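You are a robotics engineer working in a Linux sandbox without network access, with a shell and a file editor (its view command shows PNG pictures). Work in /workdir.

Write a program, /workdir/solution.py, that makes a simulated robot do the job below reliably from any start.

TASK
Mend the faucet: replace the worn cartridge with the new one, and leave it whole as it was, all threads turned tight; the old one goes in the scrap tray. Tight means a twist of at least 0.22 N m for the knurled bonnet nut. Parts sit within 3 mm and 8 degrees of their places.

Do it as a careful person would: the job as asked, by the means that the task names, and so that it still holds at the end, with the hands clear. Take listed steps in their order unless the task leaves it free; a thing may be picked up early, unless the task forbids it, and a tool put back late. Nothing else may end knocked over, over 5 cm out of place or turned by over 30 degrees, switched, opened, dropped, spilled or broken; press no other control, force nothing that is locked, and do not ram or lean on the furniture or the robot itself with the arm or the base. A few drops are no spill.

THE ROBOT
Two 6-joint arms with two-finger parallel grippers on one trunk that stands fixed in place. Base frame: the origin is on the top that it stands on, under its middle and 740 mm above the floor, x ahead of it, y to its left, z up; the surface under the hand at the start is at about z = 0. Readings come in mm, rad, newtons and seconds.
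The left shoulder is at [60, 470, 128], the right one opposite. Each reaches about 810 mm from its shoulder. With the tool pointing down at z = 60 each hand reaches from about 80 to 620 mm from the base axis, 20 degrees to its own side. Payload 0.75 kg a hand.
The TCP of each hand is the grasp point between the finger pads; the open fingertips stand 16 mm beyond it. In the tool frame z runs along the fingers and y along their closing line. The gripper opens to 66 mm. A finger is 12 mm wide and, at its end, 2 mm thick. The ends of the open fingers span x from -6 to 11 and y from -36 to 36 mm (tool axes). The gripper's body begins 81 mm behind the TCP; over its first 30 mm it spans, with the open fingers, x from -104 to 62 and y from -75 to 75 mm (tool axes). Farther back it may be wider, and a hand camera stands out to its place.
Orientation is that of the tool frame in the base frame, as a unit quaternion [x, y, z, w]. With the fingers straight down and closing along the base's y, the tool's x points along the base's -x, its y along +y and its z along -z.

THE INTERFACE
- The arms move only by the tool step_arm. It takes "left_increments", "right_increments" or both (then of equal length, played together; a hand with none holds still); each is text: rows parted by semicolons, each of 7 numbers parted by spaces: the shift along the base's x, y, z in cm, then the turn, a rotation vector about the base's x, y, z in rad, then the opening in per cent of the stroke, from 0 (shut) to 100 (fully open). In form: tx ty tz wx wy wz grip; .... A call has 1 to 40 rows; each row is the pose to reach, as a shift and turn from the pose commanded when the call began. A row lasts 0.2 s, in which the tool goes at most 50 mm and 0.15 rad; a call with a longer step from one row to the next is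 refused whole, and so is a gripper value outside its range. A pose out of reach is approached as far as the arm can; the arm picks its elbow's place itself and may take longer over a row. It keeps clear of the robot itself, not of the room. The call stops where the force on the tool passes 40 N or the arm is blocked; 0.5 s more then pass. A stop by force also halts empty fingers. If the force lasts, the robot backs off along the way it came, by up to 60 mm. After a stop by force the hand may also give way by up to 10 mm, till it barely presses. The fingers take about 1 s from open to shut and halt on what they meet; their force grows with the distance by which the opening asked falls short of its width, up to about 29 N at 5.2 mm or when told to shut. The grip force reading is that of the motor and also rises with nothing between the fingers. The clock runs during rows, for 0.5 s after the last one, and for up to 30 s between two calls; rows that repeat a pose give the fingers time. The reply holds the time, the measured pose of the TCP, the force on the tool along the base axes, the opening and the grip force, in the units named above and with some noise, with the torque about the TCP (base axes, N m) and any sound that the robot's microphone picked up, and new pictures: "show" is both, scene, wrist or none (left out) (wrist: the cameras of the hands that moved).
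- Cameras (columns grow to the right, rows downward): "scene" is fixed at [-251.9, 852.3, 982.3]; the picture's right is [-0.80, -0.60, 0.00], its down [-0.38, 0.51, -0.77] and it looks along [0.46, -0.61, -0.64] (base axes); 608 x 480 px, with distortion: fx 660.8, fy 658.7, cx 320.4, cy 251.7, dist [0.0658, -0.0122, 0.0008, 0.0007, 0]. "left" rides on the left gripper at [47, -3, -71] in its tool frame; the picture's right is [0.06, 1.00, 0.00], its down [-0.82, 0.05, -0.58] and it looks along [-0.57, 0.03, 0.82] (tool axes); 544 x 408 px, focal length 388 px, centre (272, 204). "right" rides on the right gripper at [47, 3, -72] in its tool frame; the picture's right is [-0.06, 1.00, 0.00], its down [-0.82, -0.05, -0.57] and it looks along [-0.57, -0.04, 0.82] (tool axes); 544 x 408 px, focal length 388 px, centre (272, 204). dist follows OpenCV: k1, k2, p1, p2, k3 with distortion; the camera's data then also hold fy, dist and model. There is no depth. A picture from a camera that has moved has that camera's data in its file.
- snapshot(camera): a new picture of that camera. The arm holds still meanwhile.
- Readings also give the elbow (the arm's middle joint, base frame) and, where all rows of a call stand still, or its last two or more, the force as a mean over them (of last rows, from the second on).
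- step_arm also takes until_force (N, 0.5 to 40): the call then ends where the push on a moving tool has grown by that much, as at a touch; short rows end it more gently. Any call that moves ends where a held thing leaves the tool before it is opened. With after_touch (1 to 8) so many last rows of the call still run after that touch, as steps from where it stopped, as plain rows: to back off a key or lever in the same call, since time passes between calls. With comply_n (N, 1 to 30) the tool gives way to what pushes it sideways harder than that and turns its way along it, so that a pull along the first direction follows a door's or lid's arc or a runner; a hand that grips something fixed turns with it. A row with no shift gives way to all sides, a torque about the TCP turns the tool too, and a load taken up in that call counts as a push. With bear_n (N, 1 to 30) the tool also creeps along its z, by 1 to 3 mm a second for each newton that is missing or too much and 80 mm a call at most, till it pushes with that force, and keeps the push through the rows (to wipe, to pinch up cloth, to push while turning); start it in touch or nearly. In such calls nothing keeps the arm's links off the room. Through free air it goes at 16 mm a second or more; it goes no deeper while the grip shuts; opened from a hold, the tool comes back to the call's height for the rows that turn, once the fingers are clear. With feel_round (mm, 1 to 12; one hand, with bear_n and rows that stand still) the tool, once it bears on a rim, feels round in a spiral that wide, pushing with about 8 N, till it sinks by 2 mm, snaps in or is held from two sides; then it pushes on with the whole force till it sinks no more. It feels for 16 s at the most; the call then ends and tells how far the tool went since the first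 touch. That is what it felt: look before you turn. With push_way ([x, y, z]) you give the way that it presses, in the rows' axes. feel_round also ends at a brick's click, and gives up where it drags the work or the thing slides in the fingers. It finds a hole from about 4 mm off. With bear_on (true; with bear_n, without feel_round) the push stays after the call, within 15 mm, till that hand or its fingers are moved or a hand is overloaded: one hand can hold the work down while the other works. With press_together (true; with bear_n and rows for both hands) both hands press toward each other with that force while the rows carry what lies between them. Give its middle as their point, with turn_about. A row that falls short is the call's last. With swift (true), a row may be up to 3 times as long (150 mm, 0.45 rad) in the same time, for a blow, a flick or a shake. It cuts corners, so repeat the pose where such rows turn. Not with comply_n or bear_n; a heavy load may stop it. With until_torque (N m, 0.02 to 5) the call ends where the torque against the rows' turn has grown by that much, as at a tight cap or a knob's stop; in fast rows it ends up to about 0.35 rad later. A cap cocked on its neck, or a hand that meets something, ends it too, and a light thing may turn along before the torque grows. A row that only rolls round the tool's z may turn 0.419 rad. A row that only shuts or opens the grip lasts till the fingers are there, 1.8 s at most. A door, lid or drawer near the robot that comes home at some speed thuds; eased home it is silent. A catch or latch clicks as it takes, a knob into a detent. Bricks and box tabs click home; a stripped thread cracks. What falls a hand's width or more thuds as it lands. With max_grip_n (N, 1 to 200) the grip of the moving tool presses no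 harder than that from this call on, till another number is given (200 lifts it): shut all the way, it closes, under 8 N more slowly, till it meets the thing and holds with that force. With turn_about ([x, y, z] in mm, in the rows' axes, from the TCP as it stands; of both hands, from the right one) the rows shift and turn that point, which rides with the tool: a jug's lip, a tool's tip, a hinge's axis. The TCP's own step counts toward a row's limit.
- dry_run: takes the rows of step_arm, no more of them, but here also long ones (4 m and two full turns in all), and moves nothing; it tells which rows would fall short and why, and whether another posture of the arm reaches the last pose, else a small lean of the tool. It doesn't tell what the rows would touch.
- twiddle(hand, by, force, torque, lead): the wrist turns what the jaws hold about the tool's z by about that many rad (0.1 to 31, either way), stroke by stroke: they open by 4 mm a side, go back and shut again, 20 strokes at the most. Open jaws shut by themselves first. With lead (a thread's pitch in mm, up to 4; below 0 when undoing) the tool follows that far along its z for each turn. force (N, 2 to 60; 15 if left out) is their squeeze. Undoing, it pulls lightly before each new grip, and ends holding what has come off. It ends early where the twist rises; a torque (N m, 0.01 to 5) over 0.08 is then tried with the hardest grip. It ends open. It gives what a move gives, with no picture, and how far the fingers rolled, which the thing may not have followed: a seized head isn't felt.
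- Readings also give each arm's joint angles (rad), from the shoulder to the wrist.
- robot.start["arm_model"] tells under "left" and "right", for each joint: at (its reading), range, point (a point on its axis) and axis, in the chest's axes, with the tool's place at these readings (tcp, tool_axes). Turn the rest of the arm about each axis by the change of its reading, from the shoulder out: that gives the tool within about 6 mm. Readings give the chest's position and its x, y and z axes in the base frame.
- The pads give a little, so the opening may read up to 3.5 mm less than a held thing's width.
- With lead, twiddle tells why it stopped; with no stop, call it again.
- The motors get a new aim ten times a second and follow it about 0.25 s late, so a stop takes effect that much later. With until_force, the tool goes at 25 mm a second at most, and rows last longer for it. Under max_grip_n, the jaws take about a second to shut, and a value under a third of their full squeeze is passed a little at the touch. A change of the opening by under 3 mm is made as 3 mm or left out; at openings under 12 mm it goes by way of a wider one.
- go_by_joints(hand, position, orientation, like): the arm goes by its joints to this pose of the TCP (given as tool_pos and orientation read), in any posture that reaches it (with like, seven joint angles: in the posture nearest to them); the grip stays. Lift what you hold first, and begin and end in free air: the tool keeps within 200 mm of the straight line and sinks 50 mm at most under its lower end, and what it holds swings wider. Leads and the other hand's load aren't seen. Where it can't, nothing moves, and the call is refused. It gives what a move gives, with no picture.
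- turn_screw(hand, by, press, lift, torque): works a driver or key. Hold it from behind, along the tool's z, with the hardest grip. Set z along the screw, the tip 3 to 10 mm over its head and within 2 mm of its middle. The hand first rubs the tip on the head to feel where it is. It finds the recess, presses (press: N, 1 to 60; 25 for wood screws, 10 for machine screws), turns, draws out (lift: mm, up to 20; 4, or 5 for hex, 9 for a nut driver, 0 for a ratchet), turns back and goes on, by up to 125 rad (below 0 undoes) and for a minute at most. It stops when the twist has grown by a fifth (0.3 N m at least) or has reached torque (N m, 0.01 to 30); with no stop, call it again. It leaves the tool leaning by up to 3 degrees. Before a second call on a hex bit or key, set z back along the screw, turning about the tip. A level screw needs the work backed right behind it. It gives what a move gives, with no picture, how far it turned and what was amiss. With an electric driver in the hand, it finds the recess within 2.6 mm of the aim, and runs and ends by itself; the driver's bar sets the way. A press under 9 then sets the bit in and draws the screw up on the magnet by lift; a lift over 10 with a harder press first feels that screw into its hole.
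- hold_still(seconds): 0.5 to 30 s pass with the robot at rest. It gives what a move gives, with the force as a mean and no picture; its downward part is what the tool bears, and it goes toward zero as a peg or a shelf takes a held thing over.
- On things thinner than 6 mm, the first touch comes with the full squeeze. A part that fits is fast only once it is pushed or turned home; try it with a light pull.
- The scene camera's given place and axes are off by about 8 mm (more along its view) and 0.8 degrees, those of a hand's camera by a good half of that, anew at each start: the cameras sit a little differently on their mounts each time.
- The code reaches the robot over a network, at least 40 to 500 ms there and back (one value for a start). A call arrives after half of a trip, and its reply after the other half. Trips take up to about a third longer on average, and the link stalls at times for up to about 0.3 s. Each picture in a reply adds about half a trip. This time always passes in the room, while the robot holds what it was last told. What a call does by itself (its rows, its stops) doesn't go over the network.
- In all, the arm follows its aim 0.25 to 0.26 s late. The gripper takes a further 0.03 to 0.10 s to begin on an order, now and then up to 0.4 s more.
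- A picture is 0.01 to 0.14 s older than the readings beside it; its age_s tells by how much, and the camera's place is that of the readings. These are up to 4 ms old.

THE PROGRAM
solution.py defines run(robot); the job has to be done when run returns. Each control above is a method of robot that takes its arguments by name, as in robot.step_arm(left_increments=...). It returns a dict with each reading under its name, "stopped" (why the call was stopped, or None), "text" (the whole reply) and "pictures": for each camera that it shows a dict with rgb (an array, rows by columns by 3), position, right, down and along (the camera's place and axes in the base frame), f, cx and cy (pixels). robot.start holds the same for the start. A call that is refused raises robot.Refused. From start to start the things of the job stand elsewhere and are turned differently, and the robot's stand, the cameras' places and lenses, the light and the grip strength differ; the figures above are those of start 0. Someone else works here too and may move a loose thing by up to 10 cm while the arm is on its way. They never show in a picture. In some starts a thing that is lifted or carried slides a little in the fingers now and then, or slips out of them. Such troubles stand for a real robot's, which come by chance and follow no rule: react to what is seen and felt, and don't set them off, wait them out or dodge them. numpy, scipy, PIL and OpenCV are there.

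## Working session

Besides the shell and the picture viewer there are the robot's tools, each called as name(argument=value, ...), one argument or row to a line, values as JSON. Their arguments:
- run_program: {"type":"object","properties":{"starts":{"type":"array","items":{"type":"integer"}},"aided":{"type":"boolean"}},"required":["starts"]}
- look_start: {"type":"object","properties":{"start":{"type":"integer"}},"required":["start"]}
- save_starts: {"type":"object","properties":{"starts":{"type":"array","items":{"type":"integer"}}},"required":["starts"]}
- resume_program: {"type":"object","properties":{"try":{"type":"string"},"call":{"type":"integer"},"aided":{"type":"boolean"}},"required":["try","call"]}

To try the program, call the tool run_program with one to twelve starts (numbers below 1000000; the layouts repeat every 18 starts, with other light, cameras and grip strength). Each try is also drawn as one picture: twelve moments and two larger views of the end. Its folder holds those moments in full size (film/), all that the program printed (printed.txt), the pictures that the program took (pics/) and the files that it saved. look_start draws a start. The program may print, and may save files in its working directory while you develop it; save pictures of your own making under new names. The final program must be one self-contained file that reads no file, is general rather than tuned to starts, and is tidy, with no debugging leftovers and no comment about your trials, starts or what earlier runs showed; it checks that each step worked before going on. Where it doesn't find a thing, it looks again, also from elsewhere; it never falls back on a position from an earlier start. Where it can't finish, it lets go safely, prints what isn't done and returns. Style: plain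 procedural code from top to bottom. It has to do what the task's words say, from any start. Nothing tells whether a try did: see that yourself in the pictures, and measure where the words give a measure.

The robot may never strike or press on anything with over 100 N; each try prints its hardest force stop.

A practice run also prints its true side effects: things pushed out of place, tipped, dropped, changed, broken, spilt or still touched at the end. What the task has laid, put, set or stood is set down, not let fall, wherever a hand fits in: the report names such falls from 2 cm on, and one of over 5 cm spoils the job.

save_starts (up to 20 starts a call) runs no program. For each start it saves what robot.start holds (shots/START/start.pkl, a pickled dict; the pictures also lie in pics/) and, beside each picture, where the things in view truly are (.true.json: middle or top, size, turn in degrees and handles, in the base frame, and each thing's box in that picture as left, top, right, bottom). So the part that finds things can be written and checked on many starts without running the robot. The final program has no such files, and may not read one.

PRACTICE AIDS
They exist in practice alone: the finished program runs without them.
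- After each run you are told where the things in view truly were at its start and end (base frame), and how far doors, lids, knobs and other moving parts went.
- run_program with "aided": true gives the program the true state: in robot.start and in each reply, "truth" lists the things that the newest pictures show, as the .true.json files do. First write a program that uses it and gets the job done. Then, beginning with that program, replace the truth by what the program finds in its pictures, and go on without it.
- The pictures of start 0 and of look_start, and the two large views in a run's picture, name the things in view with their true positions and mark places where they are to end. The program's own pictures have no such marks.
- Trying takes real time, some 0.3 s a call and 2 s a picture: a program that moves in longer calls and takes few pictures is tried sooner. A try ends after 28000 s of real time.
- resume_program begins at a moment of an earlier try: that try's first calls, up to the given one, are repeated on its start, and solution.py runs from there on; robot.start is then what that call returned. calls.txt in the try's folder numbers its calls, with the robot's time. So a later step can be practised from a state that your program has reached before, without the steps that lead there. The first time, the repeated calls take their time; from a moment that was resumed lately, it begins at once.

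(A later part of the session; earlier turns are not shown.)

```bash
cd /workdir && cat src/ea_fallen.py; cat dev/dbg.py; cat dev/goon.py; cat mk.sh
```

```text
# ---------------------------------------------------------------- recognising a part in any posture
# A solid is a closed profile (radius, height) turned about the part's axis; the lever's has its arm added.

PROFILES = {
    LEVER["name"]: [(6.8, 0), (21.4, 0), (21.9, 20.5), (18.5, 26), (0, 26), (0, 14), (6.8, 14)],
    CAP["name"]: [(23.6, 0), (25.6, 0), (25.6, 13), (24.7, 19), (22.6, 23.2), (18, 26.8), (12.6, 27.7),
                  (12.6, 25.7), (17.5, 24.8), (22.7, 19), (23.6, 13)],
    NUT["name"]: [(20, 0), (22.5, 0), (22.5, 16), (12.35, 16), (12.35, 13), (20, 13)],
    WORN["name"]: [(0, 0), (17.5, 0), (17.5, 35.5), (11.5, 35.5), (11.5, 51.5), (5, 51.5), (5, 66), (0, 66)],
}
PROFILES[NEW["name"]] = PROFILES[WORN["name"]]
ARM_CORNERS = np.array([(-7.7, -96.5, 19.2), (7.7, -96.5, 19.2), (11, -19, 16.6), (-11, -19, 16.6)])
ARM_TOP = 25.9


def unit(vectors):
    return vectors / (np.linalg.norm(vectors, axis=-1, keepdims=True) + 1e-9)


def box_gap(points, low, high):
    """How far points are outside a box."""
    excess = np.maximum(np.array(low) - points, points - np.array(high))
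    return np.linalg.norm(np.maximum(excess, 0), axis=-1) + np.minimum(excess.max(-1), 0)


def mesh_edges(grid, spacing=3.5):
    """Samples along the edges of a closed grid of corners: point, direction and the normals either side."""
    ways = [np.roll(grid, -1, axis) - grid for axis in (0, 1)]
    normals = unit(np.cross(ways[1] + np.roll(ways[1], -1, 0), ways[0]))
    samples = []
    for axis, way in enumerate(ways):
        lengths = np.linalg.norm(way, axis=2) / spacing
        passed = np.cumsum(lengths, axis) - lengths + 0.5
        for i, j in np.ndindex(lengths.shape):
            for mark in np.arange(np.ceil(passed[i, j]), passed[i, j] + lengths[i, j]):
                point = grid[i, j] + way[i, j] * (mark - passed[i, j]) / lengths[i, j]
                samples.append((point, unit(way[i, j]), normals[i, j], normals[i - axis, j - 1 + axis]))
    return np.array(samples)


@cache
def solid(name):
    """A part's edge samples, and a table over height and radius of the distance from its surface."""
    profile = np.array(PROFILES[name], float)
    angles = np.arange(48) * np.pi / 24
    edges = mesh_edges(np.array([[(r * np.cos(a), r * np.sin(a), z) for a in angles] for r, z in profile]))
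    if name == LEVER["name"]:
        top = ARM_CORNERS * (1, 1, 0) + (0, 0, ARM_TOP)
        rings = [np.tile(ARM_CORNERS.mean(0), (4, 1)), ARM_CORNERS, top, np.tile(top.mean(0), (4, 1))]
        edges = np.vstack([edges, mesh_edges(np.array(rings), 5)])
    polygon = np.where(profile == 0, (-5, 0), profile).astype(np.float32)
    table = [[-cv2.pointPolygonTest(polygon, (r, z), True) for r in np.arange(0, 45, 0.5)] for z in np.arange(-20, 90, 0.5)]
    return edges, np.array(table)


def part_gap(part, points):
    """How far points in a part's frame are from its surface; 15 mm or more counts as far."""
    table = solid(part["name"])[1]
    rows = np.clip(2 * points[..., 2] + 40.5, 0, table.shape[0] - 1).astype(int)
    columns = np.clip(2 * np.hypot(points[..., 0], points[..., 1]) + 0.5, 0, table.shape[1] - 1).astype(int)
    if part is not LEVER:
        return table[rows, columns]
    half, _, bottom = [np.interp(points[..., 1], ARM_CORNERS[1:3, 1], ends) for ends in ARM_CORNERS[1:3].T]
    beside = np.max([np.abs(points[..., 0]) - half, bottom - points[..., 2], points[..., 2] - ARM_TOP,
                     ARM_CORNERS[1, 1] - points[..., 1], points[..., 1]], axis=0)
    return np.minimum(table[rows, columns], beside)


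def solid_shape(part):
    """A part's shape for an eye on any side: the sharp edges and the contours that show."""
    def shape(eye):
        points, ways, one, two = solid(part["name"])[0].transpose(1, 0, 2)
        first, second = [((eye - points) * normals).sum(1) > 0 for normals in (one, two)]
        keep = (first != second) | first & ((one * two).sum(1) < 0.65)
        points, ways = points[keep], ways[keep]
        rays = points[:, None] + unit(eye - points)[:, None] * (np.arange(1.2, 8, 0.4) ** 2)[:, None]
        keep = part_gap(part, rays).min(1) > -0.45
        return np.c_[points, points + ways / 10, np.full(len(points), ANY)][keep], []
    return shape


def middle_of(part):
    return np.array([0, 0, part["height"] / 2])


def lowest(part, place):
    """The height of the lowest point of a part."""
    return carry(place, solid(part["name"])[0][:, 0])[:, 2].min()


def edge_maps(view, spread):
    """For twelve directions, how well the picture has an edge that runs so within spread pixels."""
    shades = np.log(view["rgb"] + 25)
    dx, dy = [cv2.Sobel(shades, cv2.CV_32F, *order) for order in ((1, 0), (0, 1))]
    disc = cv2.getStructuringElement(cv2.MORPH_ELLIPSE, (2 * spread + 1,) * 2)
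    maps = []
    for angle in np.arange(12) * np.pi / 12:
        cos, sin = float(np.cos(angle)), float(np.sin(angle))
        across, along = np.abs(dy * cos - dx * sin).max(2), np.abs(dx * cos + dy * sin).max(2)
        edge = np.maximum(across - 2 * along, 0) / (across + 0.25)
        maps.append(cv2.GaussianBlur(cv2.dilate(edge, disc), (0, 0), 0.5 + spread / 2))
    return np.where(open_area(view) > 0, maps - 0.7 * np.mean(maps, 0), np.nan).astype(np.float32)


def likeness(sights, part, turn, points):
    """How well the pictures' edges suit a part that is turned so, for its middle at each of the points."""
    total, count = 0, 0
    for view, camera, maps in sights:
        from_base, centred = inverse(camera), turn @ pose(-middle_of(part))
        outline = solid_shape(part)(carry(inverse(centred), camera[:3, 3] - points.mean(0)))[0]
        starts, ends = [carry(centred, outline[:, k:k + 3]) for k in (0, 3)]
        ways = project(view, from_base, ends + points.mean(0)) - project(view, from_base, starts + points.mean(0))
        bins = np.round(np.arctan2(ways[:, 1], ways[:, 0]) * 12 / np.pi).astype(int) % 12
        x, y, z = (carry(from_base, points).T.astype(np.float32)[:, :, None]
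                   + (from_base[:3, :3] @ starts.T).astype(np.float32)[:, None])
        columns, rows = [np.clip(side / z * view["f"] + float(centre + 0.5), 0, size - 1).astype(np.int32)
                         for side, centre, size in zip((x, y), view["centre"], maps.shape[:0:-1])]
        values = maps.ravel()[(bins * maps.shape[1] + rows) * maps.shape[2] + columns]
        total, count = total + np.nansum(values, 1), count + np.isfinite(values).sum(1)
    return total / (count + 60)


def sights_of(views, target, play):
    """The views that have a point in their picture, made ready for a search with this much play (mm)."""
    sights = []
    for view in views:
        camera = camera_of(view)
        if (np.abs(project(view, inverse(camera), target) - view["centre"]) < view["centre"] + 50).all():
            spread = round(play * view["f"] / np.linalg.norm(target - camera[:3, 3]))
            if ("edges", spread) not in view:
                view["edges", spread] = edge_maps(view, spread)
            sights.append((view, camera, view["edges", spread]))
    return sights


def lattice(*spans):
    return np.stack(np.meshgrid(*[np.arange(-span, span + 1, 4.0) for span in spans]), -1).reshape(-1, 3)


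def best_of(sights, part, turn, points):
    scores = likeness(sights, part, turn, points)
    return scores.max(), pose(points[scores.argmax()]) @ turn @ pose(-middle_of(part))


def best_first(choices):
    return sorted(choices, key=lambda choice: -choice[0])


def tint(views, part, place):
    """How much warmer than the bench a part's faces look."""
    points, _, one, two = solid(part["name"])[0].transpose(1, 0, 2)
    shades = []
    for view in views:
        in_camera = inverse(camera_of(view)) @ place
        toward = unit(inverse(in_camera)[:3, 3] - points)
        facing = np.minimum((toward * one).sum(1), (toward * two).sum(1)) > 0.4
        pixels = project(view, in_camera, points)[None]
        shades += list(warmth(sample(view["rgb"], pixels))[(sample(open_area(view), pixels) > 0) & facing])
    return np.median(shades or [0]) - state[views[0]["hand"]]["wood"]


def refine(views, part, place):
    """Fit a part's pose to several views; returns how well it suits them, and the pose."""
    def placed(values):
        return place @ pose(middle_of(part) + values[:3], values[3:]) @ pose(-middle_of(part))

    def frames(values):
        return [inverse(camera_of(view)) @ placed(values) for view in views]

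    middle, shape = carry(place, middle_of(part)), solid_shape(part)
    for angle in (8, 5, 5, 3):
        turns = [pose(turn=turn_of(place)) @ pose(turn=angle * way) for way in np.vstack([np.eye(4, 3), -np.eye(3)])]
        place = best_first([best_of(sights_of(views, middle, 2), part, turn, middle + lattice(8, 8, 8) / 2)
                            for turn in turns])[0][1]
        middle = carry(place, middle_of(part))
    values, agreeing = fit([(view, shape) for view in views], frames, np.zeros(6), np.repeat([4.0, 8], 3), (8, 5, 3))
    share = sum(agreeing) / max(sum(in_sight(view, frame, shape) for view, frame in zip(views, frames(values))), 80)
    found = placed(values)
    score = likeness(sights_of(views, middle, 0.7), part, pose(turn=turn_of(found)), carry(found, [middle_of(part)]))[0]
    return score * share * (part["tint"][0] < tint(views, part, found) < part["tint"][1]), found


def resting_turns(part):
    """The ways in which a part can lie on a level top."""
    yaws = range(0, 360, 10)
    flat = [pose(turn=(0, 0, yaw)) @ pose(turn=(0, roll, 0)) for roll in (0, 180) for yaw in (yaws if part is LEVER else [0])]
    droop = pose(turn=(7 * (part is LEVER), 0, 0))
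    return flat + [pose(turn=(0, 0, yaw)) @ droop @ pose(turn=(0, roll, 0))
                   for roll in ((90, -90) if part is LEVER else [90]) for yaw in yaws]


def all_turns(part):
    turns = []
    for tilt in range(0, 181, 18):
        for way in np.linspace(0, 2 * np.pi, int(20 * np.sin(np.radians(tilt))) + 1, endpoint=False):
            leant = pose(turn=(tilt * np.cos(way), tilt * np.sin(way), 0))
            turns += [leant @ pose(turn=(0, 0, yaw)) for yaw in (range(0, 360, 15) if part is LEVER else [0])]
    return turns


def over_slab(hand, points):
    return box_gap(carry(inverse(state[hand]["faucet"]), points)[..., :2], SLAB.min(0), SLAB.max(0)) < 0


def near_wood(views, points):
    """Which points of the bench have bare wood about them."""
    near = np.zeros(len(points), bool)
    for view in views:
        if "wood" not in view:
            wood = (np.abs(warmth(view["rgb"]) - state[view["hand"]]["wood"]) < 0.2) * open_area(view)
            view["wood"] = cv2.blur(wood.astype(np.float32), (90, 90))
        near |= sample(view["wood"], project(view, inverse(camera_of(view)), points)[None])[0] > 0.25
    return near


def rough_places(hand, views, part, around, span):
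    """Where on bench or slab the middle of a part may be, the likeliest first."""
    rests = [(turn, lowest(part, turn @ pose(-middle_of(part)))) for turn in resting_turns(part)]
    found = []
    for x, y in product(np.arange(-span, span + 1, 100), repeat=2):
        points = lattice(48, 48, 0) + (around[0] + x, around[1] + y, 0)
        points[:, 2] = SLAB_TOP * over_slab(hand, points)
        points = points[near_wood(views, points) & (points[:, 0] > -60) | (points[:, 2] > 0)
                        | (np.linalg.norm(points[:, :2] - around[:2], axis=1) < 90)]
        points = points[np.linalg.norm(points[:, None, :2] - taken(part), axis=2).min(1) > 25]
        sights = sights_of(views, points.mean(0), 2) if len(points) else []
        if sights:
            found.append(best_first([best_of(sights, part, turn, points - (0, 0, low)) for turn, low in rests])[0])
    return [carry(place, middle_of(part)) for _, place in best_first(found)]


def credit(hand, part, place):
    """How far a likeness at this pose is to be trusted: not where nothing would bear the part or another
    part stands, and less among the faucet's own edges."""
    middle, low = carry(place, middle_of(part)), lowest(part, place)
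    if low > 60:
        return 0.66 * (np.linalg.norm((middle - state[hand]["faucet"][:3, 3])[:2]) < 110)
    borne = -7 < low < 10 and not over_slab(hand, middle) or SLAB_TOP - 7 < middle[2] and low < SLAB_TOP + 8
    return borne and np.linalg.norm(taken(part) - middle[:2], axis=1).min() > 20


def exact_place(views, part, middle):
    """The pose that suits a part best among all with its middle near a point, and how well."""
    sights, points = sights_of(views, middle, 2), lattice(16, 16, 16) + middle
    if len(sights) < 2 or np.ptp([camera[:3, 3] for _, camera, _ in sights], axis=0).max() < 50:
        return 0, None
    found = best_first([best_of(sights, part, turn, points) for turn in all_turns(part)])
    found = [refine(views, part, place) for _, place in found[:8]]
    return best_first([(score * credit(views[0]["hand"], part, place), place) for score, place in found])[0]


def views_of(hand, point, count, swings, tilt, distance, floor):
    """So many views of a point, from the first of these sides that the arm can get to."""
    views = []
    for swing in swings:
        wishes = point, bearing(hand, point)[0] + swing, tilt, distance, floor
        goal = view_pose(hand, *wishes)
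        if len(views) < count and goal[0, 3] < 470 and route_leeway(hand, [raised(goal, 60), goal]) > -0.05:
            views.append(look_at(hand, *wishes))
    return views


def close_views(hand, point):
    """Views of a point from several sides, from high up where tall things may be near."""
    cramped = np.linalg.norm(point[:2] - state[hand]["faucet"][:2, 3]) < 190 or point[0] > 360
    return views_of(hand, point, 4, (80, 0, -80, 140, -140, 40, -40, 20, -20), -5, 180, TRAVEL_HEIGHT if cramped else 130)


def likely_points(hand, part, last):
    """Where to look for a part that was last at a point: straight below it, then farther and farther off."""
    faucet = state[hand]["faucet"]
    if np.linalg.norm(last[:2] - faucet[:2, 3]) < 60 and last[2] > 80:
        yield carry(faucet, (0, 0, max(part["mouth"] + 7, 131)))
    else:
        yield np.r_[last[:2], SLAB_TOP * over_slab(hand, last) + 18]
    views = []
    for radii, span in (((0, 130), 200), ((260,), 300)):
        for radius in radii:
            for angle in np.linspace(0, 2 * np.pi, radius // 25 + 1, endpoint=False):
                point = np.array([last[0] + radius * np.cos(angle), last[1] + radius * np.sin(angle), 0])
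                views += views_of(hand, point, 1, (0, 45, -45, 90, -90), -15, 330, TRAVEL_HEIGHT)
        yield from rough_places(hand, views, part, last, span)[:5]


def find_fallen(hand, part):
    """The pose of a part that may lie in any posture, or None."""
    tried, results = [], [(0.09, None)]
    for point in likely_points(hand, part, state["astray"][part["name"]]):
        if all(np.linalg.norm(point - before) > 10 for before in tried):
            tried.append(point)
            results = best_first(results + [exact_place(close_views(hand, point), part, point)])
            if results[0][0] > 0.12:
                break
    return results[0][1]


# ================= development only
import pickle, time, inspect, traceback
np.set_printoptions(precision=2, suppress=True, linewidth=170)
LOG = []
NCALL = [0]
LAST = ['']
VERBOSE = [False]
TRACE = open('trace.txt', 'a') if __name__ != '__main__' else None
def who(n=4):
    return '<'.join(f.function for f in inspect.stack(0)[2:12] if f.function not in ('wrapper', 'step', 'glide', '<module>', 'run_path', '_run_module_code', '_run_code'))[:n * 12]
def fmt(T): return 'None' if T is None else f"{T[:3,3].round(1)} yaw {heading(T):.1f} lean {np.degrees(T[:2,2]).round(1)}"
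def extra():
    known = ('clock', 'left_', 'right_', 'chest', 'left joints', 'right joints', 'pictures')
    return ' | '.join(l[:150] for l in state['reading']['text'].split('\n') if not l.startswith(known))
def line_of(hand, tag=''):
    T = tool_now(hand); r = state['reading']
    u = f" u={held_pose(hand)[:3,3].round(1)}" if state[hand]['holding'] else ''
    return f"{tag} {hand[0]} t={r['clock']} p={T[:3,3].round(1)} yaw={heading(T):.1f} z={np.degrees(T[:2,2]).round(1)}{u} F={r[hand+'_wrist_force']} T={r[hand+'_wrist_torque']} w={r[hand+'_grip_width']} {extra()}"
def say(hand, tag=''): out(line_of(hand, tag))
def out(text):
    TRACE.write('** ' + str(text) + '\n'); TRACE.flush()
_look = look
def look(hand):
    v = _look(hand)
    LOG.append(dict({k: x for k, x in v.items() if k != 'rgb'}, raw=state['reading']['pictures'][hand]['rgb'], who=who(6), errors=state[hand]['errors'].copy(), mount=state[hand]['mount'].copy(), truth=state['reading'].get('truth'), clock=state['reading']['clock'], call=NCALL[0], grip=state[hand].get('grip'), holding=(state[hand]['holding'] or {}).get('name')))
    TRACE.write(f'   look {len(LOG) - 1} ' + truths('') + '\n')
    return v
_step = step
def step(hand, rows, **o):
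    r = _step(hand, rows, **o); NCALL[0] += 1
    TRACE.write(line_of(hand, f'#{NCALL[0]} {who(2)}') + '\n'); TRACE.flush()
    if extra().strip(' |') and extra()[:50] != LAST[0]: out(f'      #{NCALL[0]} {who(3)} {extra()[:60]}..{extra()[-70:] if len(extra()) > 100 else extra()[60:]}')
    LAST[0] = extra()[:50]
    return r
def truths(*names):
    return '; '.join(f"{t['name']} {t['centre']} yaw {t['yaw']} tilt {t['tilt']} z {t['foot_top_z']}" for t in state['reading'].get('truth', []) if 'centre' in t and 'size' in t and any(n in t['name'] for n in names) and 'leaflet' not in t['name'] and 'white' not in t['name'])
def print(text):
    import builtins
    builtins.print(f'#{NCALL[0]}', text); out(text)
def show_truth(*names): out('    ' + truths(*names))
NAMED = {'lever': LEVER, 'dome cap': CAP, 'bonnet nut': NUT, 'worn cartridge': WORN, 'new cartridge': NEW, 'WHOLE': WHOLE, 'OPENED': OPENED, 'EMPTY': EMPTY}
def name_of(p): return next((k for k, v in NAMED.items() if v is p), None)
def snapshot_state():
    import copy
    st = {k: v for k, v in state.items() if k not in ('robot', 'reading', 'view')}
    for h in HANDS: st[h] = dict(st[h], holding=name_of(st[h]['holding']), shape=None)
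    st['stage'] = name_of(st.get('stage'))
    return copy.deepcopy(st)
MARKS = {}
def dump():
    pickle.dump(dict(log=[{k: x for k, x in v.items() if isinstance(k, str)} for v in LOG], state=snapshot_state(), marks=MARKS), open('log.pkl', 'wb'))
def restore(robot, run, call=None):
    d = pickle.load(open(f'/workdir/runs/{run}/log.pkl', 'rb'))
    old = d['state'] if call is None else d['marks'][call]
    state.clear(); state.update(old); state.update(robot=robot, reading=robot.start, snapped=False)
    state['stage'] = NAMED.get(state.get('stage')); state.setdefault('astray', {})
    for h in HANDS: state[h]['holding'] = NAMED.get(state[h].get('holding'))
    for h in HANDS:
        if state[h]['holding']: state[h]['shape'] = state[h]['holding']['shape']; state[h].setdefault('width', state[h]['holding']['width'])
    NCALL[0] = call or 0
def watch(name, describe):
    inner = globals()[name]
    def wrapper(*a, **k):
        n = NCALL[0]
        result = inner(*a, **k)
        text = describe(result, n, *a, **k)
        if text: out(f'  {name} #{NCALL[0]} {text}')
        return result
    globals()[name] = wrapper
FORCES = []
watch('creep', lambda r, n, hand, *a: FORCES.append((NCALL[0], push_force(hand), np.linalg.norm(read(hand, 'wrist_force')[:2]))))
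def span(n):
    f = np.array([x[1:] for x in FORCES if x[0] > n] or [(0, 0)])
    return f'{len(f)} steps Fz {f[:,0].min():.0f}..{f[:,0].max():.0f} side {f[:,1].max():.0f}'
watch('calibrate', lambda r, n, hand, f: f"{hand} {fmt(r)} d={bearing(hand, r[:2,3])[1]:.0f} {state[hand]['errors'].round(1)}")
watch('locate', lambda r, n, hand, part, guess, yaw, tilt=0: f"{name_of(part)} {fmt(r)[:-13]} moved {(r - guess)[:3,3].round(1)} tilt {tilt} looks {sum(v['call'] > n for v in LOG)}")
watch('check_grip', lambda r, n, hand: f"{r:.2f} {fmt(pose(turn=(0, 180 - state[hand]['tilt'], 0)) @ state[hand]['grip'])}")
watch('pull', lambda r, n, *a: f"{r} {span(n)}")
watch('hold_down', lambda r, n, hand: line_of(hand) + span(n))
watch('fit_upright', lambda r, n, v, part, guess, *a: f"{name_of(part)} {r[1]:.2f} moved {(carry(r[0], (0,0,.8*part['height'])) - carry(guess, (0,0,.8*part['height']))).round(1)}" if 'reach_round' in who(3) else '')
watch('feel_in', lambda r, n, hand, *a, **k: f"{r} {span(n)} u={held_pose(hand)[:3,3].round(1)}")
watch('set_down', lambda r, n, hand, place: f"{fmt(place)[:-13]} {span(n)}")
watch('turn_nut', lambda r, n, hand, *a, **k: f"{state['undone']:.0f} T={twist(hand)} F={read(hand, 'wrist_force')}")
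watch('find_scrap_tray', lambda r, n, hand: f"{r.round(0)} looks {sum(v['call'] > n for v in LOG)}")
def up_of(T): return f"up {np.degrees(np.arccos(np.clip(T[2,2],-1,1))):.0f}"
KEYS={'lever':'lever','dome cap':'dome','bonnet nut':'bonnet','worn cartridge':'worn','new cartridge':'new cart'}
watch('exact_place', lambda r, n, views, part, middle: f"{middle.round(0)} score {r[0]:.2f} " + ('' if r[1] is None else f"{carry(r[1], middle_of(part)).round(0)} {up_of(r[1])} low {lowest(part, r[1]):.0f} | ") + truths(KEYS[part['name']]))
watch('plan_grip', lambda r, n, hand, part, place: f"{hand} " + ('None' if r is None else f"at {carry(r[0],(2,0,8)).round(0)} w {r[1]:.0f} tilt {slant(place @ r[0]):.0f} yline {(place @ r[0])[2,1]:.2f} x {(place @ r[0])[2,0]:.2f}"))
watch('plan_landing', lambda r, n, hand, spots: f"{r[:3,3].round(0)} {up_of(r)} tilt {slant(r @ inverse(state[hand]['grip'])):.0f}")
watch('take_fallen', lambda r, n, hand, part, *a: line_of(hand))
_do_step = do_step
def do_step(action, hand, part):
    MARKS[NCALL[0]] = snapshot_state()
    out(f"== call {NCALL[0]} {action.__name__} {part['name']}")
    try: return _do_step(action, hand, part)
    finally: dump()
_run = run
def run(robot):
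    try:
        _run(robot)
        print(f"undone {state['undone']:.0f} snapped {state['snapped']}")
    finally: dump()
def go_on(robot, run, call, first):
    restore(robot, run, call)
    try:
        for _, *a in STEPS[first:]: do_step(*a)
        for hand in HANDS: park(hand)
    finally: dump()
import glob
def run(robot):
    name=open('/workdir/dev/goon.txt').read().split()[0]
    d=pickle.load(open(f'/workdir/runs/{name}/log.pkl','rb'))
    calls=open(f'/workdir/runs/{name}/calls.txt').read().split('\n')
    clock={int(l.split()[0]):float(l.split()[1]) for l in calls if l[:1].isdigit()}
    marks=sorted(d['marks']); call=min(marks,key=lambda c:abs(clock[c]-robot.start['clock']))
    go_on(robot,name,call,marks.index(call)+8-len(marks) if len(marks)==8 else marks.index(call))
#!/bin/bash
cd /workdir; cat src/*.py dev/dbg.py dev/$1.py > solution.py; python3 -m py_compile solution.py
```

```bash
cd /workdir && ls runs | tail -15; ls runs/047_start1013; grep -n '^\*\*\|^==' runs/047_start1013/trace.txt | head -60
```

```text
045_start120
045_start121
045_start123
045_start125
046_start108
047_start1008
047_start1011
047_start1013
047_start1014
047_start1016
047_start1018
047_start1022
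047_start1024
047_start1027
047_start111
calls.txt
film
film.png
log.pkl
pics
printed.txt
solution.py
trace.txt
31:**   calibrate #21 left [327.6  42.8   0. ] yaw -24.5 lean [0. 0.] d=504 [-0.   0.1 -0.1  0.9 -1.5 -1.   0.4  2.3 -0.7 -0.7  8.7  0.1 -0.4  0.3]
57:**   calibrate #38 right [334.7  44.3   0. ] yaw -24.8 lean [0. 0.] d=583 [ 0.   0.8  0.1 -1.1 -2.1  2.5  0.1  6.3  4.4  1.8  5.6  0.3  0.   0. ]
68:** == call 45 put_aside lever
73:**   locate #48 WHOLE [327.8  42.7   1. ] yaw -24.5 moved [ 0.3 -0.1  1. ] tilt 0 looks 1
80:**   fit_upright #53 WHOLE 0.89 moved [-0.1  0.4 -0.2]
95:**   pull #67 False 2 steps Fz -15..-8 side 5
118:**   hold_down #89  r t=156.0 p=[270.3  69.5  54.4] yaw=-153.5 z=[29.5 -3.3] F=[-3.3, -0.3, 24.1] T=[-0.29, 0.06, -0.07] w=0.0 15 steps Fz -1..24 side 9
120:**       #90 creep<pull<draw_out<take_off<remove< heard: pop..
124:**   pull #93 True 4 steps Fz -5..-3 side 6
138:**   check_grip #105 0.83 [ -1.1   0.1 -20.9] yaw -90.3 lean [-0.8  0.1]
150:**   set_down #116 [160. 130.   0.] yaw -163.7 l 4 steps Fz 0..9 side 2
151:** == call 116 put_aside dome cap
157:**   locate #120 OPENED [327.2  43.4   1.5] yaw -24.3 moved [-0.7  0.7  0.5] tilt 0 looks 1
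166:**   fit_upright #127 OPENED 0.80 moved [ 0.8 -0.8 -0.9]
181:**       #141 creep<pull<draw_out<take_off<remove< heard: pop..
185:**   pull #144 True 9 steps Fz -13..-3 side 9
193:**   check_grip #150 0.90 [ -1.    0.2 -19.9] yaw 33.8 lean [-0.9 -0.3]
207:**   set_down #163 [160. 300.   0.] yaw -26.1 3 steps Fz 2..11 side 2
208:** == call 163 put_aside bonnet nut
214:**   locate #167 OPENED [327.2  43.6   1.8] yaw -24.2 moved [0.  0.2 0.3] tilt 0 looks 1
221:**   fit_upright #172 OPENED 0.86 moved [-0.5  0.5 -1.1]
227:**   turn_nut #177 289 T=-0.14 F=[ 4.2 -4.   3. ]
236:**   turn_nut #185 578 T=-0.07 F=[ 3.9 -7.7  1.7]
244:**   turn_nut #192 866 T=-0.13 F=[ 7.7 -9.4  1.7]
253:**   turn_nut #200 1155 T=-0.06 F=[ 5.7 -6.7  2.9]
258:**   pull #204 True 4 steps Fz -4..-2 side 4
265:**   check_grip #209 0.95 [  3.2  -0.6 -21.5] yaw -86.5 lean [-1.2  3.8]
276:**   set_down #219 [220. 235.   0.] yaw -142.4 l 3 steps Fz 2..8 side 1
277:** == call 219 scrap worn cartridge
283:**   find_scrap_tray #223 [ 307. -292.] looks 1
288:**   locate #226 OPENED [333.3  46.1   0.9] yaw -24.0 moved [-1.   0.9 -0.9] tilt 16 looks 1
295:**   fit_upright #231 OPENED 0.82 moved [ 0.3  0.8 -0.8]
319:**   pull #254 False 6 steps Fz -15..-5 side 10
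334:**   hold_down #268  l t=436.3 p=[282.2  84.5  54.4] yaw=82.6 z=[ 17.3 -27.1] F=[-4.4, 8.5, 24.7] T=[0.05, -0.04, 0.0] w=0.0 10 steps Fz 3..25 side 10
347:**       #280 creep<pull<draw_out<take_off<remove< stopped in row 3 (right hand): the held thing left the tool;..e held thing left the tool; the commanded pose is now the measured one
348:** Setback: the worn cartridge slipped out of the right hand.
376:**   exact_place #300 [333.  46. 132.] score 0.17 [334.  41. 128.] up 2 low 94 | worn cartridge [324.0, 42.0, 126.0] yaw -22.0 tilt 3 z [92.0, 160.0]
377:**   plan_grip #300 right at [ 0.  0. 22.] w 35 tilt 12 yline -0.00 x 0.21
391:** Setback: the right hand did not get hold of the worn cartridge.
409:**   exact_place #325 [333.  46. 132.] score 0.17 [334.  41. 128.] up 2 low 95 | worn cartridge [324.0, 42.0, 126.0] yaw -22.0 tilt 3 z [92.0, 160.0]
410:**   plan_grip #325 right at [ 0.  0. 22.] w 35 tilt 12 yline -0.01 x 0.20
427:** Setback: the right hand did not get hold of the worn cartridge.
445:**   exact_place #353 [333.  46. 132.] score 0.16 [334.  41. 128.] up 2 low 95 | worn cartridge [324.0, 42.0, 126.0] yaw -22.0 tilt 3 z [92.0, 160.0]
446:**   plan_grip #353 right at [ 0.  0. 22.] w 35 tilt 11 yline -0.02 x 0.19
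461:** Setback: the right hand did not get hold of the worn cartridge.
480:**   exact_place #380 [333.  46. 132.] score 0.17 [334.  41. 128.] up 2 low 94 | worn cartridge [324.0, 42.0, 126.0] yaw -22.0 tilt 3 z [92.0, 160.0]
481:**   plan_grip #380 right at [ 0.  0. 22.] w 35 tilt 11 yline -0.02 x 0.19
499:** Setback: the right hand did not get hold of the worn cartridge.
517:**   exact_place #409 [333.  46. 132.] score 0.16 [334.  41. 128.] up 3 low 94 | worn cartridge [324.0, 42.0, 126.0] yaw -22.0 tilt 3 z [92.0, 160.0]
518:**   plan_grip #409 right at [ 0.  0. 22.] w 35 tilt 13 yline 0.00 x 0.23
531:** Setback: the right hand did not get hold of the worn cartridge.
549:**   exact_place #433 [333.  46. 132.] score 0.16 [334.  41. 128.] up 1 low 95 | worn cartridge [324.0, 42.0, 126.0] yaw -22.0 tilt 3 z [92.0, 160.0]
550:**   plan_grip #433 right at [ 0.  0. 22.] w 35 tilt 11 yline -0.01 x 0.19
575:** Setback: the right hand did not get hold of the worn cartridge.
593:**   exact_place #469 [333.  46. 132.] score 0.16 [334.  41. 128.] up 1 low 94 | worn cartridge [324.0, 42.0, 126.0] yaw -22.0 tilt 3 z [92.0, 160.0]
594:**   plan_grip #469 right at [ 0.  0. 22.] w 35 tilt 11 yline -0.01 x 0.20
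607:** Setback: the right hand did not get hold of the worn cartridge.
626:**   exact_place #494 [333.  46. 132.] score 0.17 [334.  41. 128.] up 2 low 94 | worn cartridge [324.0, 42.0, 126.0] yaw -22.0 tilt 3 z [92.0, 160.0]
627:**   plan_grip #494 right at [ 0.  0. 22.] w 35 tilt 12 yline 0.00 x 0.21
651:** Setback: the right hand did not get hold of the worn cartridge.
```

```bash
cd /workdir && sed -n '296,392p' runs/047_start1013/trace.txt | cut -c1-230
```

```text
#232 move<come_down<reach_rou r t=391.2 p=[333.3  47.9 141.4] yaw=62.1 z=[ 7.7 14.1] F=[3.8, 6.3, 2.5] T=[-0.06, 0.01, 0.06] w=66.1 
#233 nudge<settle<come_down<r r t=392.1 p=[332.1  46.  140.2] yaw=61.9 z=[ 7.4 13.5] F=[0.8, 1.0, -0.4] T=[0.02, -0.06, 0.04] w=66.1 
#234 settle<come_down<reach_r r t=392.9 p=[332.4  45.7 140.2] yaw=61.8 z=[ 7.5 13.4] F=[1.1, 2.1, 0.9] T=[-0.06, 0.1, 0.04] w=66.1 
#235 settle<come_down<reach_r r t=393.7 p=[332.   47.6 140.4] yaw=61.8 z=[ 7.3 13.9] F=[3.5, 6.8, 1.2] T=[-0.07, -0.01, -0.07] w=66.1 
#236 settle<come_down<reach_r r t=394.6 p=[332.4  46.6 140.3] yaw=62.0 z=[ 7.2 13.8] F=[1.6, 4.3, -0.7] T=[0.04, -0.02, -0.05] w=66.1 
#237 settle<come_down<reach_r r t=395.4 p=[333.7  45.9 140.5] yaw=61.9 z=[ 7.6 13.8] F=[5.9, 11.5, 2.4] T=[-0.06, 0.08, -0.05] w=66.1 
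#238 settle<come_down<reach_r r t=396.2 p=[333.6  45.6 140.5] yaw=61.9 z=[ 7.6 13.8] F=[4.5, 8.3, 0.8] T=[0.08, 0.05, -0.03] w=66.1 
#239 settle<come_down<reach_r r t=397.1 p=[332.2  45.3 141. ] yaw=62.1 z=[ 7.1 13.7] F=[2.3, 5.6, -1.2] T=[0.04, -0.06, -0.07] w=66.1 
#240 nudge<settle<come_down<r r t=397.9 p=[333.6  44.7 141.3] yaw=62.1 z=[ 7.4 13.7] F=[2.7, 5.9, -0.6] T=[-0.06, 0.07, 0.06] w=66.1 
#241 nudge<settle<come_down<r r t=398.7 p=[333.9  44.3 141.7] yaw=61.9 z=[ 7.4 13.6] F=[-0.8, -3.0, -3.3] T=[0.07, -0.02, 0.05] w=66.1 
#242 nudge<settle<come_down<r r t=399.7 p=[333.1  46.5 144.4] yaw=62.0 z=[ 7.2 14.2] F=[2.2, 2.3, -0.6] T=[-0.08, 0.02, -0.09] w=66.1 
#243 set_grip<shut_on<grasp<t r t=401.5 p=[333.5  46.5 144.7] yaw=61.9 z=[ 7.3 14.3] F=[-0.1, -0.2, 0.1] T=[0.04, -0.09, -0.09] w=21.7 
#244 set_grip<shut_on<grasp<t r t=402.5 p=[333.5  46.5 144.7] yaw=61.9 z=[ 7.3 14.3] F=[-0.5, 0.4, -0.5] T=[0.03, -0.1, -0.06] w=21.7 
#245 creep<pull<draw_out<take r t=403.8 p=[333.4  46.2 144.8] yaw=62.0 z=[ 7.2 14.2] u=[332.8  45.7  86. ] F=[-2.7, -4.0, -5.1] T=[0.22, -0.11, -0.07] w=21.7 
#246 creep<pull<draw_out<take r t=405.0 p=[332.9  45.3 145.2] yaw=61.9 z=[ 6.9 13.7] u=[332.   44.4  86.3] F=[-5.5, -8.3, -8.7] T=[0.24, -0.11, -0.08] w=21.7 
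#247 creep<pull<draw_out<take r t=406.3 p=[333.   45.3 145.2] yaw=61.9 z=[ 6.9 13.7] u=[332.1  44.4  86.3] F=[-1.0, -0.6, -6.7] T=[0.03, -0.16, -0.13] w=21.7 
#248 creep<pull<draw_out<take r t=407.5 p=[332.4  43.9 146.4] yaw=61.9 z=[ 6.6 13.4] u=[331.1  42.6  87.6] F=[-4.0, -8.1, -11.2] T=[0.14, -0.16, -0.08] w=21.7 
#249 creep<pull<draw_out<take r t=408.7 p=[332.2  43.7 147.5] yaw=61.9 z=[ 6.5 13.2] u=[330.9  42.2  88.7] F=[-0.9, -0.2, -13.9] T=[-0.08, 0.08, -0.04] w=21.7 
#250 creep<pull<draw_out<take r t=410.0 p=[332.2  43.6 147.5] yaw=61.9 z=[ 6.5 13.2] u=[330.9  42.1  88.7] F=[-1.9, -2.3, -15.4] T=[0.2, -0.02, -0.11] w=21.7 
#251 ease<pull<draw_out<take_ r t=411.0 p=[332.1  43.2 147.9] yaw=61.9 z=[ 6.5 13. ] u=[330.7  41.6  89.1] F=[-3.5, -5.5, -16.5] T=[0.24, -0.02, -0.05] w=21.7 
#252 ease<pull<draw_out<take_ r t=412.0 p=[332.3  43.7 147.8] yaw=61.9 z=[ 6.4 13.1] u=[330.9  42.1  89. ] F=[1.8, 3.1, -11.0] T=[-0.13, 0.01, -0.08] w=21.7 
#253 ease<pull<draw_out<take_ r t=413.1 p=[332.5  43.9 147.6] yaw=62.0 z=[ 6.4 13.3] u=[331.1  42.5  88.8] F=[2.3, 3.5, -8.5] T=[-0.08, 0.01, -0.09] w=21.7 
#254 ease<pull<draw_out<take_ r t=414.1 p=[332.8  45.  146.6] yaw=62.0 z=[ 6.5 13.7] u=[331.4  44.1  87.8] F=[2.7, 6.2, -6.4] T=[-0.09, -0.01, -0.07] w=21.7 
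**   pull #254 False 6 steps Fz -15..-5 side 10
#255 set_grip<hold_down<draw_ l t=416.5 p=[268.9 467.6 284.7] yaw=0.1 z=[ 0.8 -0.3] F=[-2.1, -0.4, -2.4] T=[0.05, -0.06, 0.03] w=0.0 
#256 move<hold_down<draw_out< l t=420.9 p=[248.1 143.2 132.8] yaw=80.7 z=[ 15.  -22.3] F=[-2.0, 4.2, -0.2] T=[0.09, 0.04, -0.05] w=0.0 
#257 move<come_down<hold_down l t=423.1 p=[272.1  94.8  60.3] yaw=80.7 z=[ 14.9 -24.1] F=[-2.0, 4.1, 0.7] T=[0.02, 0.04, 0.05] w=0.0 
#258 nudge<settle<come_down<h l t=424.0 p=[275.1  95.1  61.1] yaw=81.3 z=[ 15.6 -24.2] F=[-2.3, 3.5, 0.3] T=[0.09, 0.05, -0.03] w=0.0 
#259 creep<hold_down<draw_out l t=425.2 p=[276.2  93.6  59.2] yaw=81.4 z=[ 15.8 -24.4] F=[-0.4, 2.7, 2.6] T=[0.12, 0.03, -0.01] w=0.0 
#260 creep<hold_down<draw_out l t=426.4 p=[277.1  92.   56. ] yaw=81.4 z=[ 15.9 -24.6] F=[0.3, -0.4, 2.7] T=[0.11, 0.06, -0.04] w=0.0 
#261 creep<hold_down<draw_out l t=427.7 p=[278.1  90.9  54.9] yaw=81.5 z=[ 16.1 -24.9] F=[-0.3, -0.2, 3.8] T=[0.1, 0.09, -0.02] w=0.0 
#262 creep<hold_down<draw_out l t=428.9 p=[278.9  89.1  54.7] yaw=81.9 z=[ 16.4 -25.2] F=[-2.0, 1.6, 8.9] T=[0.09, 0.01, -0.07] w=0.0 
#263 creep<hold_down<draw_out l t=430.1 p=[279.7  87.8  54.7] yaw=82.0 z=[ 16.6 -25.8] F=[-2.4, 3.5, 12.9] T=[0.06, 0.04, -0.04] w=0.0 
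#264 creep<hold_down<draw_out l t=431.4 p=[280.9  85.9  54.5] yaw=82.3 z=[ 16.8 -26.2] F=[-2.2, 3.8, 17.0] T=[0.03, 0.04, -0.04] w=0.0 
#265 creep<hold_down<draw_out l t=432.6 p=[281.1  85.5  54.4] yaw=82.4 z=[ 16.9 -26.4] F=[-4.6, 6.8, 19.0] T=[0.01, 0.01, -0.02] w=0.0 
#266 creep<hold_down<draw_out l t=433.9 p=[281.8  85.   54.5] yaw=82.5 z=[ 17.1 -26.6] F=[-4.1, 7.5, 20.5] T=[0.02, -0.01, -0.01] w=0.0 
#267 creep<hold_down<draw_out l t=435.1 p=[282.   84.7  54.4] yaw=82.6 z=[ 17.3 -26.9] F=[-2.8, 6.9, 22.2] T=[0.05, 0.04, 0.0] w=0.0 
#268 creep<hold_down<draw_out l t=436.3 p=[282.2  84.5  54.4] yaw=82.6 z=[ 17.3 -27.1] F=[-4.4, 8.5, 24.7] T=[0.05, -0.04, 0.0] w=0.0 
**   hold_down #268  l t=436.3 p=[282.2  84.5  54.4] yaw=82.6 z=[ 17.3 -27.1] F=[-4.4, 8.5, 24.7] T=[0.05, -0.04, 0.0] w=0.0 10 steps Fz 3..25 side 10
#269 creep<pull<draw_out<take r t=437.6 p=[332.9  45.1 146.5] yaw=61.9 z=[ 6.5 13.6] u=[331.6  44.1  87.7] F=[-1.3, -0.5, -13.4] T=[0.25, -0.12, -0.07] w=21.7 
#270 creep<pull<draw_out<take r t=438.8 p=[333.1  44.5 146.7] yaw=62.0 z=[ 6.4 13.4] u=[331.6  43.2  87.8] F=[-2.2, -2.6, -16.7] T=[0.26, -0.14, -0.09] w=21.7 
#271 creep<pull<draw_out<take r t=440.0 p=[333.3  44.1 147. ] yaw=61.9 z=[ 6.3 13.3] u=[331.8  42.8  88.1] F=[-1.3, -2.3, -17.3] T=[0.29, -0.18, -0.04] w=21.7 
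#272 creep<pull<draw_out<take r t=441.3 p=[333.3  44.1 147. ] yaw=61.9 z=[ 6.4 13.2] u=[331.8  42.6  88.1] F=[0.7, 4.0, -14.4] T=[0.26, 0.02, -0.01] w=21.7 
#273 creep<pull<draw_out<take r t=442.5 p=[333.9  43.1 147.2] yaw=61.9 z=[ 6.4 13. ] u=[332.5  41.4  88.3] F=[-0.5, -0.4, -18.0] T=[0.18, -0.21, -0.02] w=21.7 
#274 creep<pull<draw_out<take r t=443.8 p=[334.2  41.9 147.7] yaw=61.7 z=[ 6.1 12.8] u=[332.4  40.1  88.9] F=[0.2, 1.8, -21.3] T=[-0.05, 0.05, 0.0] w=21.7 
#275 creep<pull<draw_out<take r t=445.0 p=[334.4  41.7 149.7] yaw=61.7 z=[ 6.1 12.6] u=[332.5  39.7  90.9] F=[-4.4, -7.0, -24.9] T=[0.16, -0.06, -0.03] w=21.7 
#276 creep<pull<draw_out<take r t=446.2 p=[334.4  41.3 150.2] yaw=61.7 z=[ 6.  12.6] u=[332.5  39.2  91.4] F=[-1.7, -2.9, -24.9] T=[0.17, -0.07, -0.1] w=21.3 
#277 creep<pull<draw_out<take r t=447.5 p=[333.9  40.3 155.1] yaw=61.8 z=[ 6.  12.4] u=[332.   38.1  96.3] F=[-4.0, -7.4, -24.0] T=[0.12, -0.07, -0.04] w=21.3 
#278 creep<pull<draw_out<take r t=448.7 p=[333.7  39.7 157.1] yaw=61.7 z=[ 6.  12.2] u=[331.7  37.2  98.3] F=[-4.9, -7.6, -25.5] T=[0.16, -0.09, -0.04] w=21.3 
#279 creep<pull<draw_out<take r t=449.9 p=[333.6  39.8 158.1] yaw=61.7 z=[ 5.9 12.1] u=[331.5  37.2  99.3] F=[-3.9, -6.7, -26.6] T=[0.12, -0.07, -0.02] w=21.3 
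#280 creep<pull<draw_out<take r t=451.6 p=[335.1  40.8 181.5] yaw=61.8 z=[ 7.1 13.9] u=[334.4  40.2 122.6] F=[-2.0, -4.5, -1.6] T=[0.09, -0.03, 0.0] w=0.0 stopped in row 3 (right hand): the held thing left the tool; the commanded 
**       #280 creep<pull<draw_out<take_off<remove< stopped in row 3 (right hand): the held thing left the tool;..e held thing left the tool; the commanded pose is now the measured one
** Setback: the worn cartridge slipped out of the right hand.
#281 move<stand_back<clear_ha l t=453.7 p=[252.9 137.  135.7] yaw=81.4 z=[ 15.3 -23.9] F=[2.2, -3.9, -0.4] T=[-0.04, -0.03, 0.04] w=0.0 
#282 move<stand_back<clear_ha l t=458.3 p=[266.  465.3 281.9] yaw=0.1 z=[-2.1 -0.8] F=[-3.4, -1.3, -4.2] T=[-0.02, -0.05, 0.06] w=0.0 
#283 set_grip<open_hand<stand l t=460.8 p=[265.7 465.3 282. ] yaw=0.1 z=[-2.2 -0.8] F=[-1.4, 0.2, -1.4] T=[0.06, -0.03, 0.03] w=66.1 
#284 move<lift<clear_hands<pe r t=462.2 p=[335.4  42.  201.3] yaw=61.8 z=[ 7.8 15.4] F=[1.3, 2.5, -1.5] T=[-0.06, 0.0, -0.02] w=0.0 
#285 set_grip<open_hand<clear r t=464.3 p=[335.4  42.  202.3] yaw=61.8 z=[ 7.8 15.4] F=[-0.9, 0.0, -2.9] T=[0.0, -0.07, -0.01] w=65.7 
#286 move<travel<look_at<surv r t=467.9 p=[  37.9 -284.1  265.2] yaw=94.7 z=[  1.1 -12.4] F=[1.2, 4.7, 2.1] T=[0.06, 0.02, 0.06] w=65.7 
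#287 look<look<look_at<survey r t=469.0 p=[  37.8 -284.3  265.1] yaw=94.8 z=[  1.1 -12.4] F=[-0.5, 3.1, 2.1] T=[0.07, -0.03, 0.06] w=65.7 
   look 32 faucet [310.0, 12.0, 59.0] yaw -25.0 tilt 0 z [0.0, 117.0]; new cartridge [312.0, 249.0, 37.0] yaw -87.0 tilt 0 z [4.0, 70.0]; knurled bonnet nut [215.0, 237.0, 8.0] yaw -87.0 tilt 0 z [0.0, 16.0]; chrome dome cap [155.
#288 move<travel<look_at<surv r t=470.7 p=[ 121.9 -280.9  242. ] yaw=69.7 z=[ -5.1 -13.5] F=[-1.0, 1.7, 2.8] T=[-0.05, -0.01, 0.05] w=65.7 
#289 look<look<look_at<survey r t=471.7 p=[ 121.9 -281.   241.9] yaw=69.7 z=[ -5.1 -13.5] F=[-0.6, 0.6, 3.5] T=[-0.05, 0.06, 0.01] w=65.7 
   look 33 faucet [310.0, 12.0, 59.0] yaw -25.0 tilt 0 z [0.0, 117.0]; new cartridge [312.0, 249.0, 37.0] yaw -87.0 tilt 0 z [4.0, 70.0]; knurled bonnet nut [215.0, 237.0, 8.0] yaw -87.0 tilt 0 z [0.0, 16.0]; chrome dome cap [155.
#290 move<travel<look_at<surv r t=473.4 p=[ 253.  -264.7  235. ] yaw=45.2 z=[-11.  -11.1] F=[-3.5, -3.4, -3.9] T=[0.02, -0.07, 0.04] w=65.7 
#291 look<look<look_at<survey r t=474.5 p=[ 253.  -264.6  235.1] yaw=45.2 z=[-11.  -11.1] F=[-3.4, -2.6, -3.1] T=[0.02, -0.04, 0.09] w=65.7 
   look 34 faucet [310.0, 12.0, 59.0] yaw -25.0 tilt 0 z [0.0, 117.0]; new cartridge [312.0, 249.0, 37.0] yaw -87.0 tilt 0 z [4.0, 70.0]; knurled bonnet nut [215.0, 237.0, 8.0] yaw -87.0 tilt 0 z [0.0, 16.0]; chrome dome cap [155.
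#292 move<travel<look_at<view r t=478.5 p=[347.7  -6.9 208. ] yaw=140.5 z=[12.5 12.9] F=[-4.9, -8.7, -4.6] T=[0.02, 0.03, -0.09] w=65.7 
#293 look<look<look_at<views_ r t=479.5 p=[347.7  -6.5 207.9] yaw=140.5 z=[12.4 12.8] F=[-3.8, -9.0, -4.2] T=[0.08, 0.05, -0.06] w=65.7 
   look 35 faucet [310.0, 12.0, 59.0] yaw -25.0 tilt 0 z [0.0, 117.0]; new cartridge [312.0, 249.0, 37.0] yaw -87.0 tilt 0 z [4.0, 70.0]; knurled bonnet nut [215.0, 237.0, 8.0] yaw -87.0 tilt 0 z [0.0, 16.0]; chrome dome cap [155.
#294 move<travel<look_at<view r t=482.9 p=[303.2  -4.5 208.5] yaw=62.4 z=[6.6 8.5] F=[-4.0, -8.8, -3.6] T=[0.03, -0.09, 0.07] w=65.7 
#295 look<look<look_at<views_ r t=483.9 p=[303.2  -4.3 208.6] yaw=62.3 z=[6.5 8.6] F=[-3.7, -9.1, -3.6] T=[0.05, -0.11, 0.02] w=65.7 
   look 36 faucet [310.0, 12.0, 59.0] yaw -25.0 tilt 0 z [0.0, 117.0]; new cartridge [312.0, 249.0, 37.0] yaw -87.0 tilt 0 z [4.0, 70.0]; knurled bonnet nut [215.0, 237.0, 8.0] yaw -87.0 tilt 0 z [0.0, 16.0]; chrome dome cap [155.
#296 move<travel<look_at<view r t=487.2 p=[290.1  32.1 209.6] yaw=-17.3 z=[ 4.9 17.9] F=[2.1, 3.4, 0.6] T=[-0.06, -0.02, 0.1] w=65.7 
#297 look<look<look_at<views_ r t=488.2 p=[290.   32.2 209.7] yaw=-17.3 z=[ 4.7 17.9] F=[1.6, 3.0, -0.6] T=[-0.05, 0.0, 0.07] w=65.7 
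   look 37 faucet [310.0, 12.0, 59.0] yaw -25.0 tilt 0 z [0.0, 117.0]; new cartridge [312.0, 249.0, 37.0] yaw -87.0 tilt 0 z [4.0, 70.0]; knurled bonnet nut [215.0, 237.0, 8.0] yaw -87.0 tilt 0 z [0.0, 16.0]; chrome dome cap [155.
#298 move<travel<look_at<view r t=493.5 p=[322.5  28.4 224. ] yaw=132.0 z=[ 9.8 17.3] F=[-6.3, -8.6, -3.8] T=[0.1, 0.07, -0.05] w=65.7 
#299 move<travel<look_at<view r t=496.4 p=[343.6  29.4 219.9] yaw=-157.1 z=[15.5 17.3] F=[5.1, 10.6, 3.3] T=[-0.08, 0.06, -0.03] w=65.7 
#300 look<look<look_at<views_ r t=497.4 p=[343.6  29.3 220. ] yaw=-157.1 z=[15.5 17.3] F=[4.3, 10.4, 2.3] T=[-0.05, 0.09, -0.08] w=65.7 
   look 38 faucet [310.0, 12.0, 59.0] yaw -25.0 tilt 0 z [0.0, 117.0]; new cartridge [312.0, 249.0, 37.0] yaw -87.0 tilt 0 z [4.0, 70.0]; knurled bonnet nut [215.0, 237.0, 8.0] yaw -87.0 tilt 0 z [0.0, 16.0]; chrome dome cap [155.
**   exact_place #300 [333.  46. 132.] score 0.17 [334.  41. 128.] up 2 low 94 | worn cartridge [324.0, 42.0, 126.0] yaw -22.0 tilt 3 z [92.0, 160.0]
**   plan_grip #300 right at [ 0.  0. 22.] w 35 tilt 12 yline -0.00 x 0.21
#301 set_grip<take_fallen<rec r t=505.0 p=[343.   28.4 220.8] yaw=-156.7 z=[15.4 17.2] F=[3.0, 3.6, 0.3] T=[0.09, 0.0, 0.04] w=58.5 
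#302 move<travel<hang_over<ta r t=510.1 p=[335.   26.6 220.5] yaw=48.1 z=[ 8.5 12.3] F=[-7.0, -10.6, -5.5] T=[0.04, -0.08, 0.02] w=58.5 
#303 move<travel<hang_over<ta r t=514.9 p=[332.1  30.  203.2] yaw=-98.4 z=[ 1.1 14.5] F=[7.4, 12.8, 4.4] T=[-0.06, 0.05, 0.07] w=58.5 
#304 move<travel<hang_over<ta r t=516.0 p=[336.7  24.6 189.1] yaw=-100.2 z=[ 2.5 12.8] F=[7.4, 10.4, 3.8] T=[-0.04, 0.04, 0.06] w=58.5 
#305 move<hang_over<take_fall r t=516.8 p=[331.4  27.7 177.5] yaw=-99.6 z=[ 2.4 12.5] F=[2.8, 5.5, 1.9] T=[-0.08, 0.07, -0.06] w=58.5 
#306 settle<hang_over<take_fa r t=517.6 p=[330.6  27.5 174. ] yaw=-99.1 z=[ 2.  12.1] F=[-0.6, -1.6, 0.6] T=[-0.08, 0.0, -0.08] w=58.5 
#307 settle<hang_over<take_fa r t=518.5 p=[331.5  29.2 168.7] yaw=-99.1 z=[ 2.  12.1] F=[-0.8, -2.3, 2.1] T=[0.02, -0.03, -0.09] w=58.5 
#308 look<look<take_fallen<re r t=519.5 p=[331.1  29.1 167.7] yaw=-99.1 z=[ 1.9 12. ] F=[-1.5, -2.4, -0.5] T=[0.01, -0.05, -0.13] w=58.5 
   look 39 faucet [310.0, 12.0, 59.0] yaw -25.0 tilt 0 z [0.0, 117.0]; new cartridge [312.0, 249.0, 37.0] yaw -87.0 tilt 0 z [4.0, 70.0]; knurled bonnet nut [215.0, 237.0, 8.0] yaw -87.0 tilt 0 z [0.0, 16.0]; chrome dome cap [155.
#309 move<come_down<take_fall r t=521.1 p=[335.5  37.1 125.6] yaw=-99.1 z=[ 2.  11.9] F=[1.5, 1.1, 2.1] T=[-0.05, 0.0, 0.02] w=58.5 
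#310 settle<come_down<take_fa r t=522.0 p=[333.8  36.8 120.6] yaw=-99.0 z=[ 1.8 11.7] F=[2.3, 2.4, 2.8] T=[-0.05, 0.0, 0.06] w=58.5 
#311 set_grip<take_fallen<rec r t=523.4 p=[333.8  37.1 120.4] yaw=-99.0 z=[ 1.9 11.7] F=[2.2, 1.8, 5.2] T=[-0.08, 0.07, 0.18] w=51.7 
#312 set_grip<take_fallen<rec r t=524.4 p=[333.8  37.1 120.4] yaw=-99.0 z=[ 1.9 11.7] F=[2.7, 0.9, 5.6] T=[-0.05, 0.09, 0.19] w=51.7 
** Setback: the right hand did not get hold of the worn cartridge.
#313 set_grip<open_hand<clear r t=525.9 p=[333.7  37.  120.2] yaw=-99.1 z=[ 1.9 11.7] F=[1.9, 2.4, 2.9] T=[-0.07, -0.01, 0.07] w=65.7 
```

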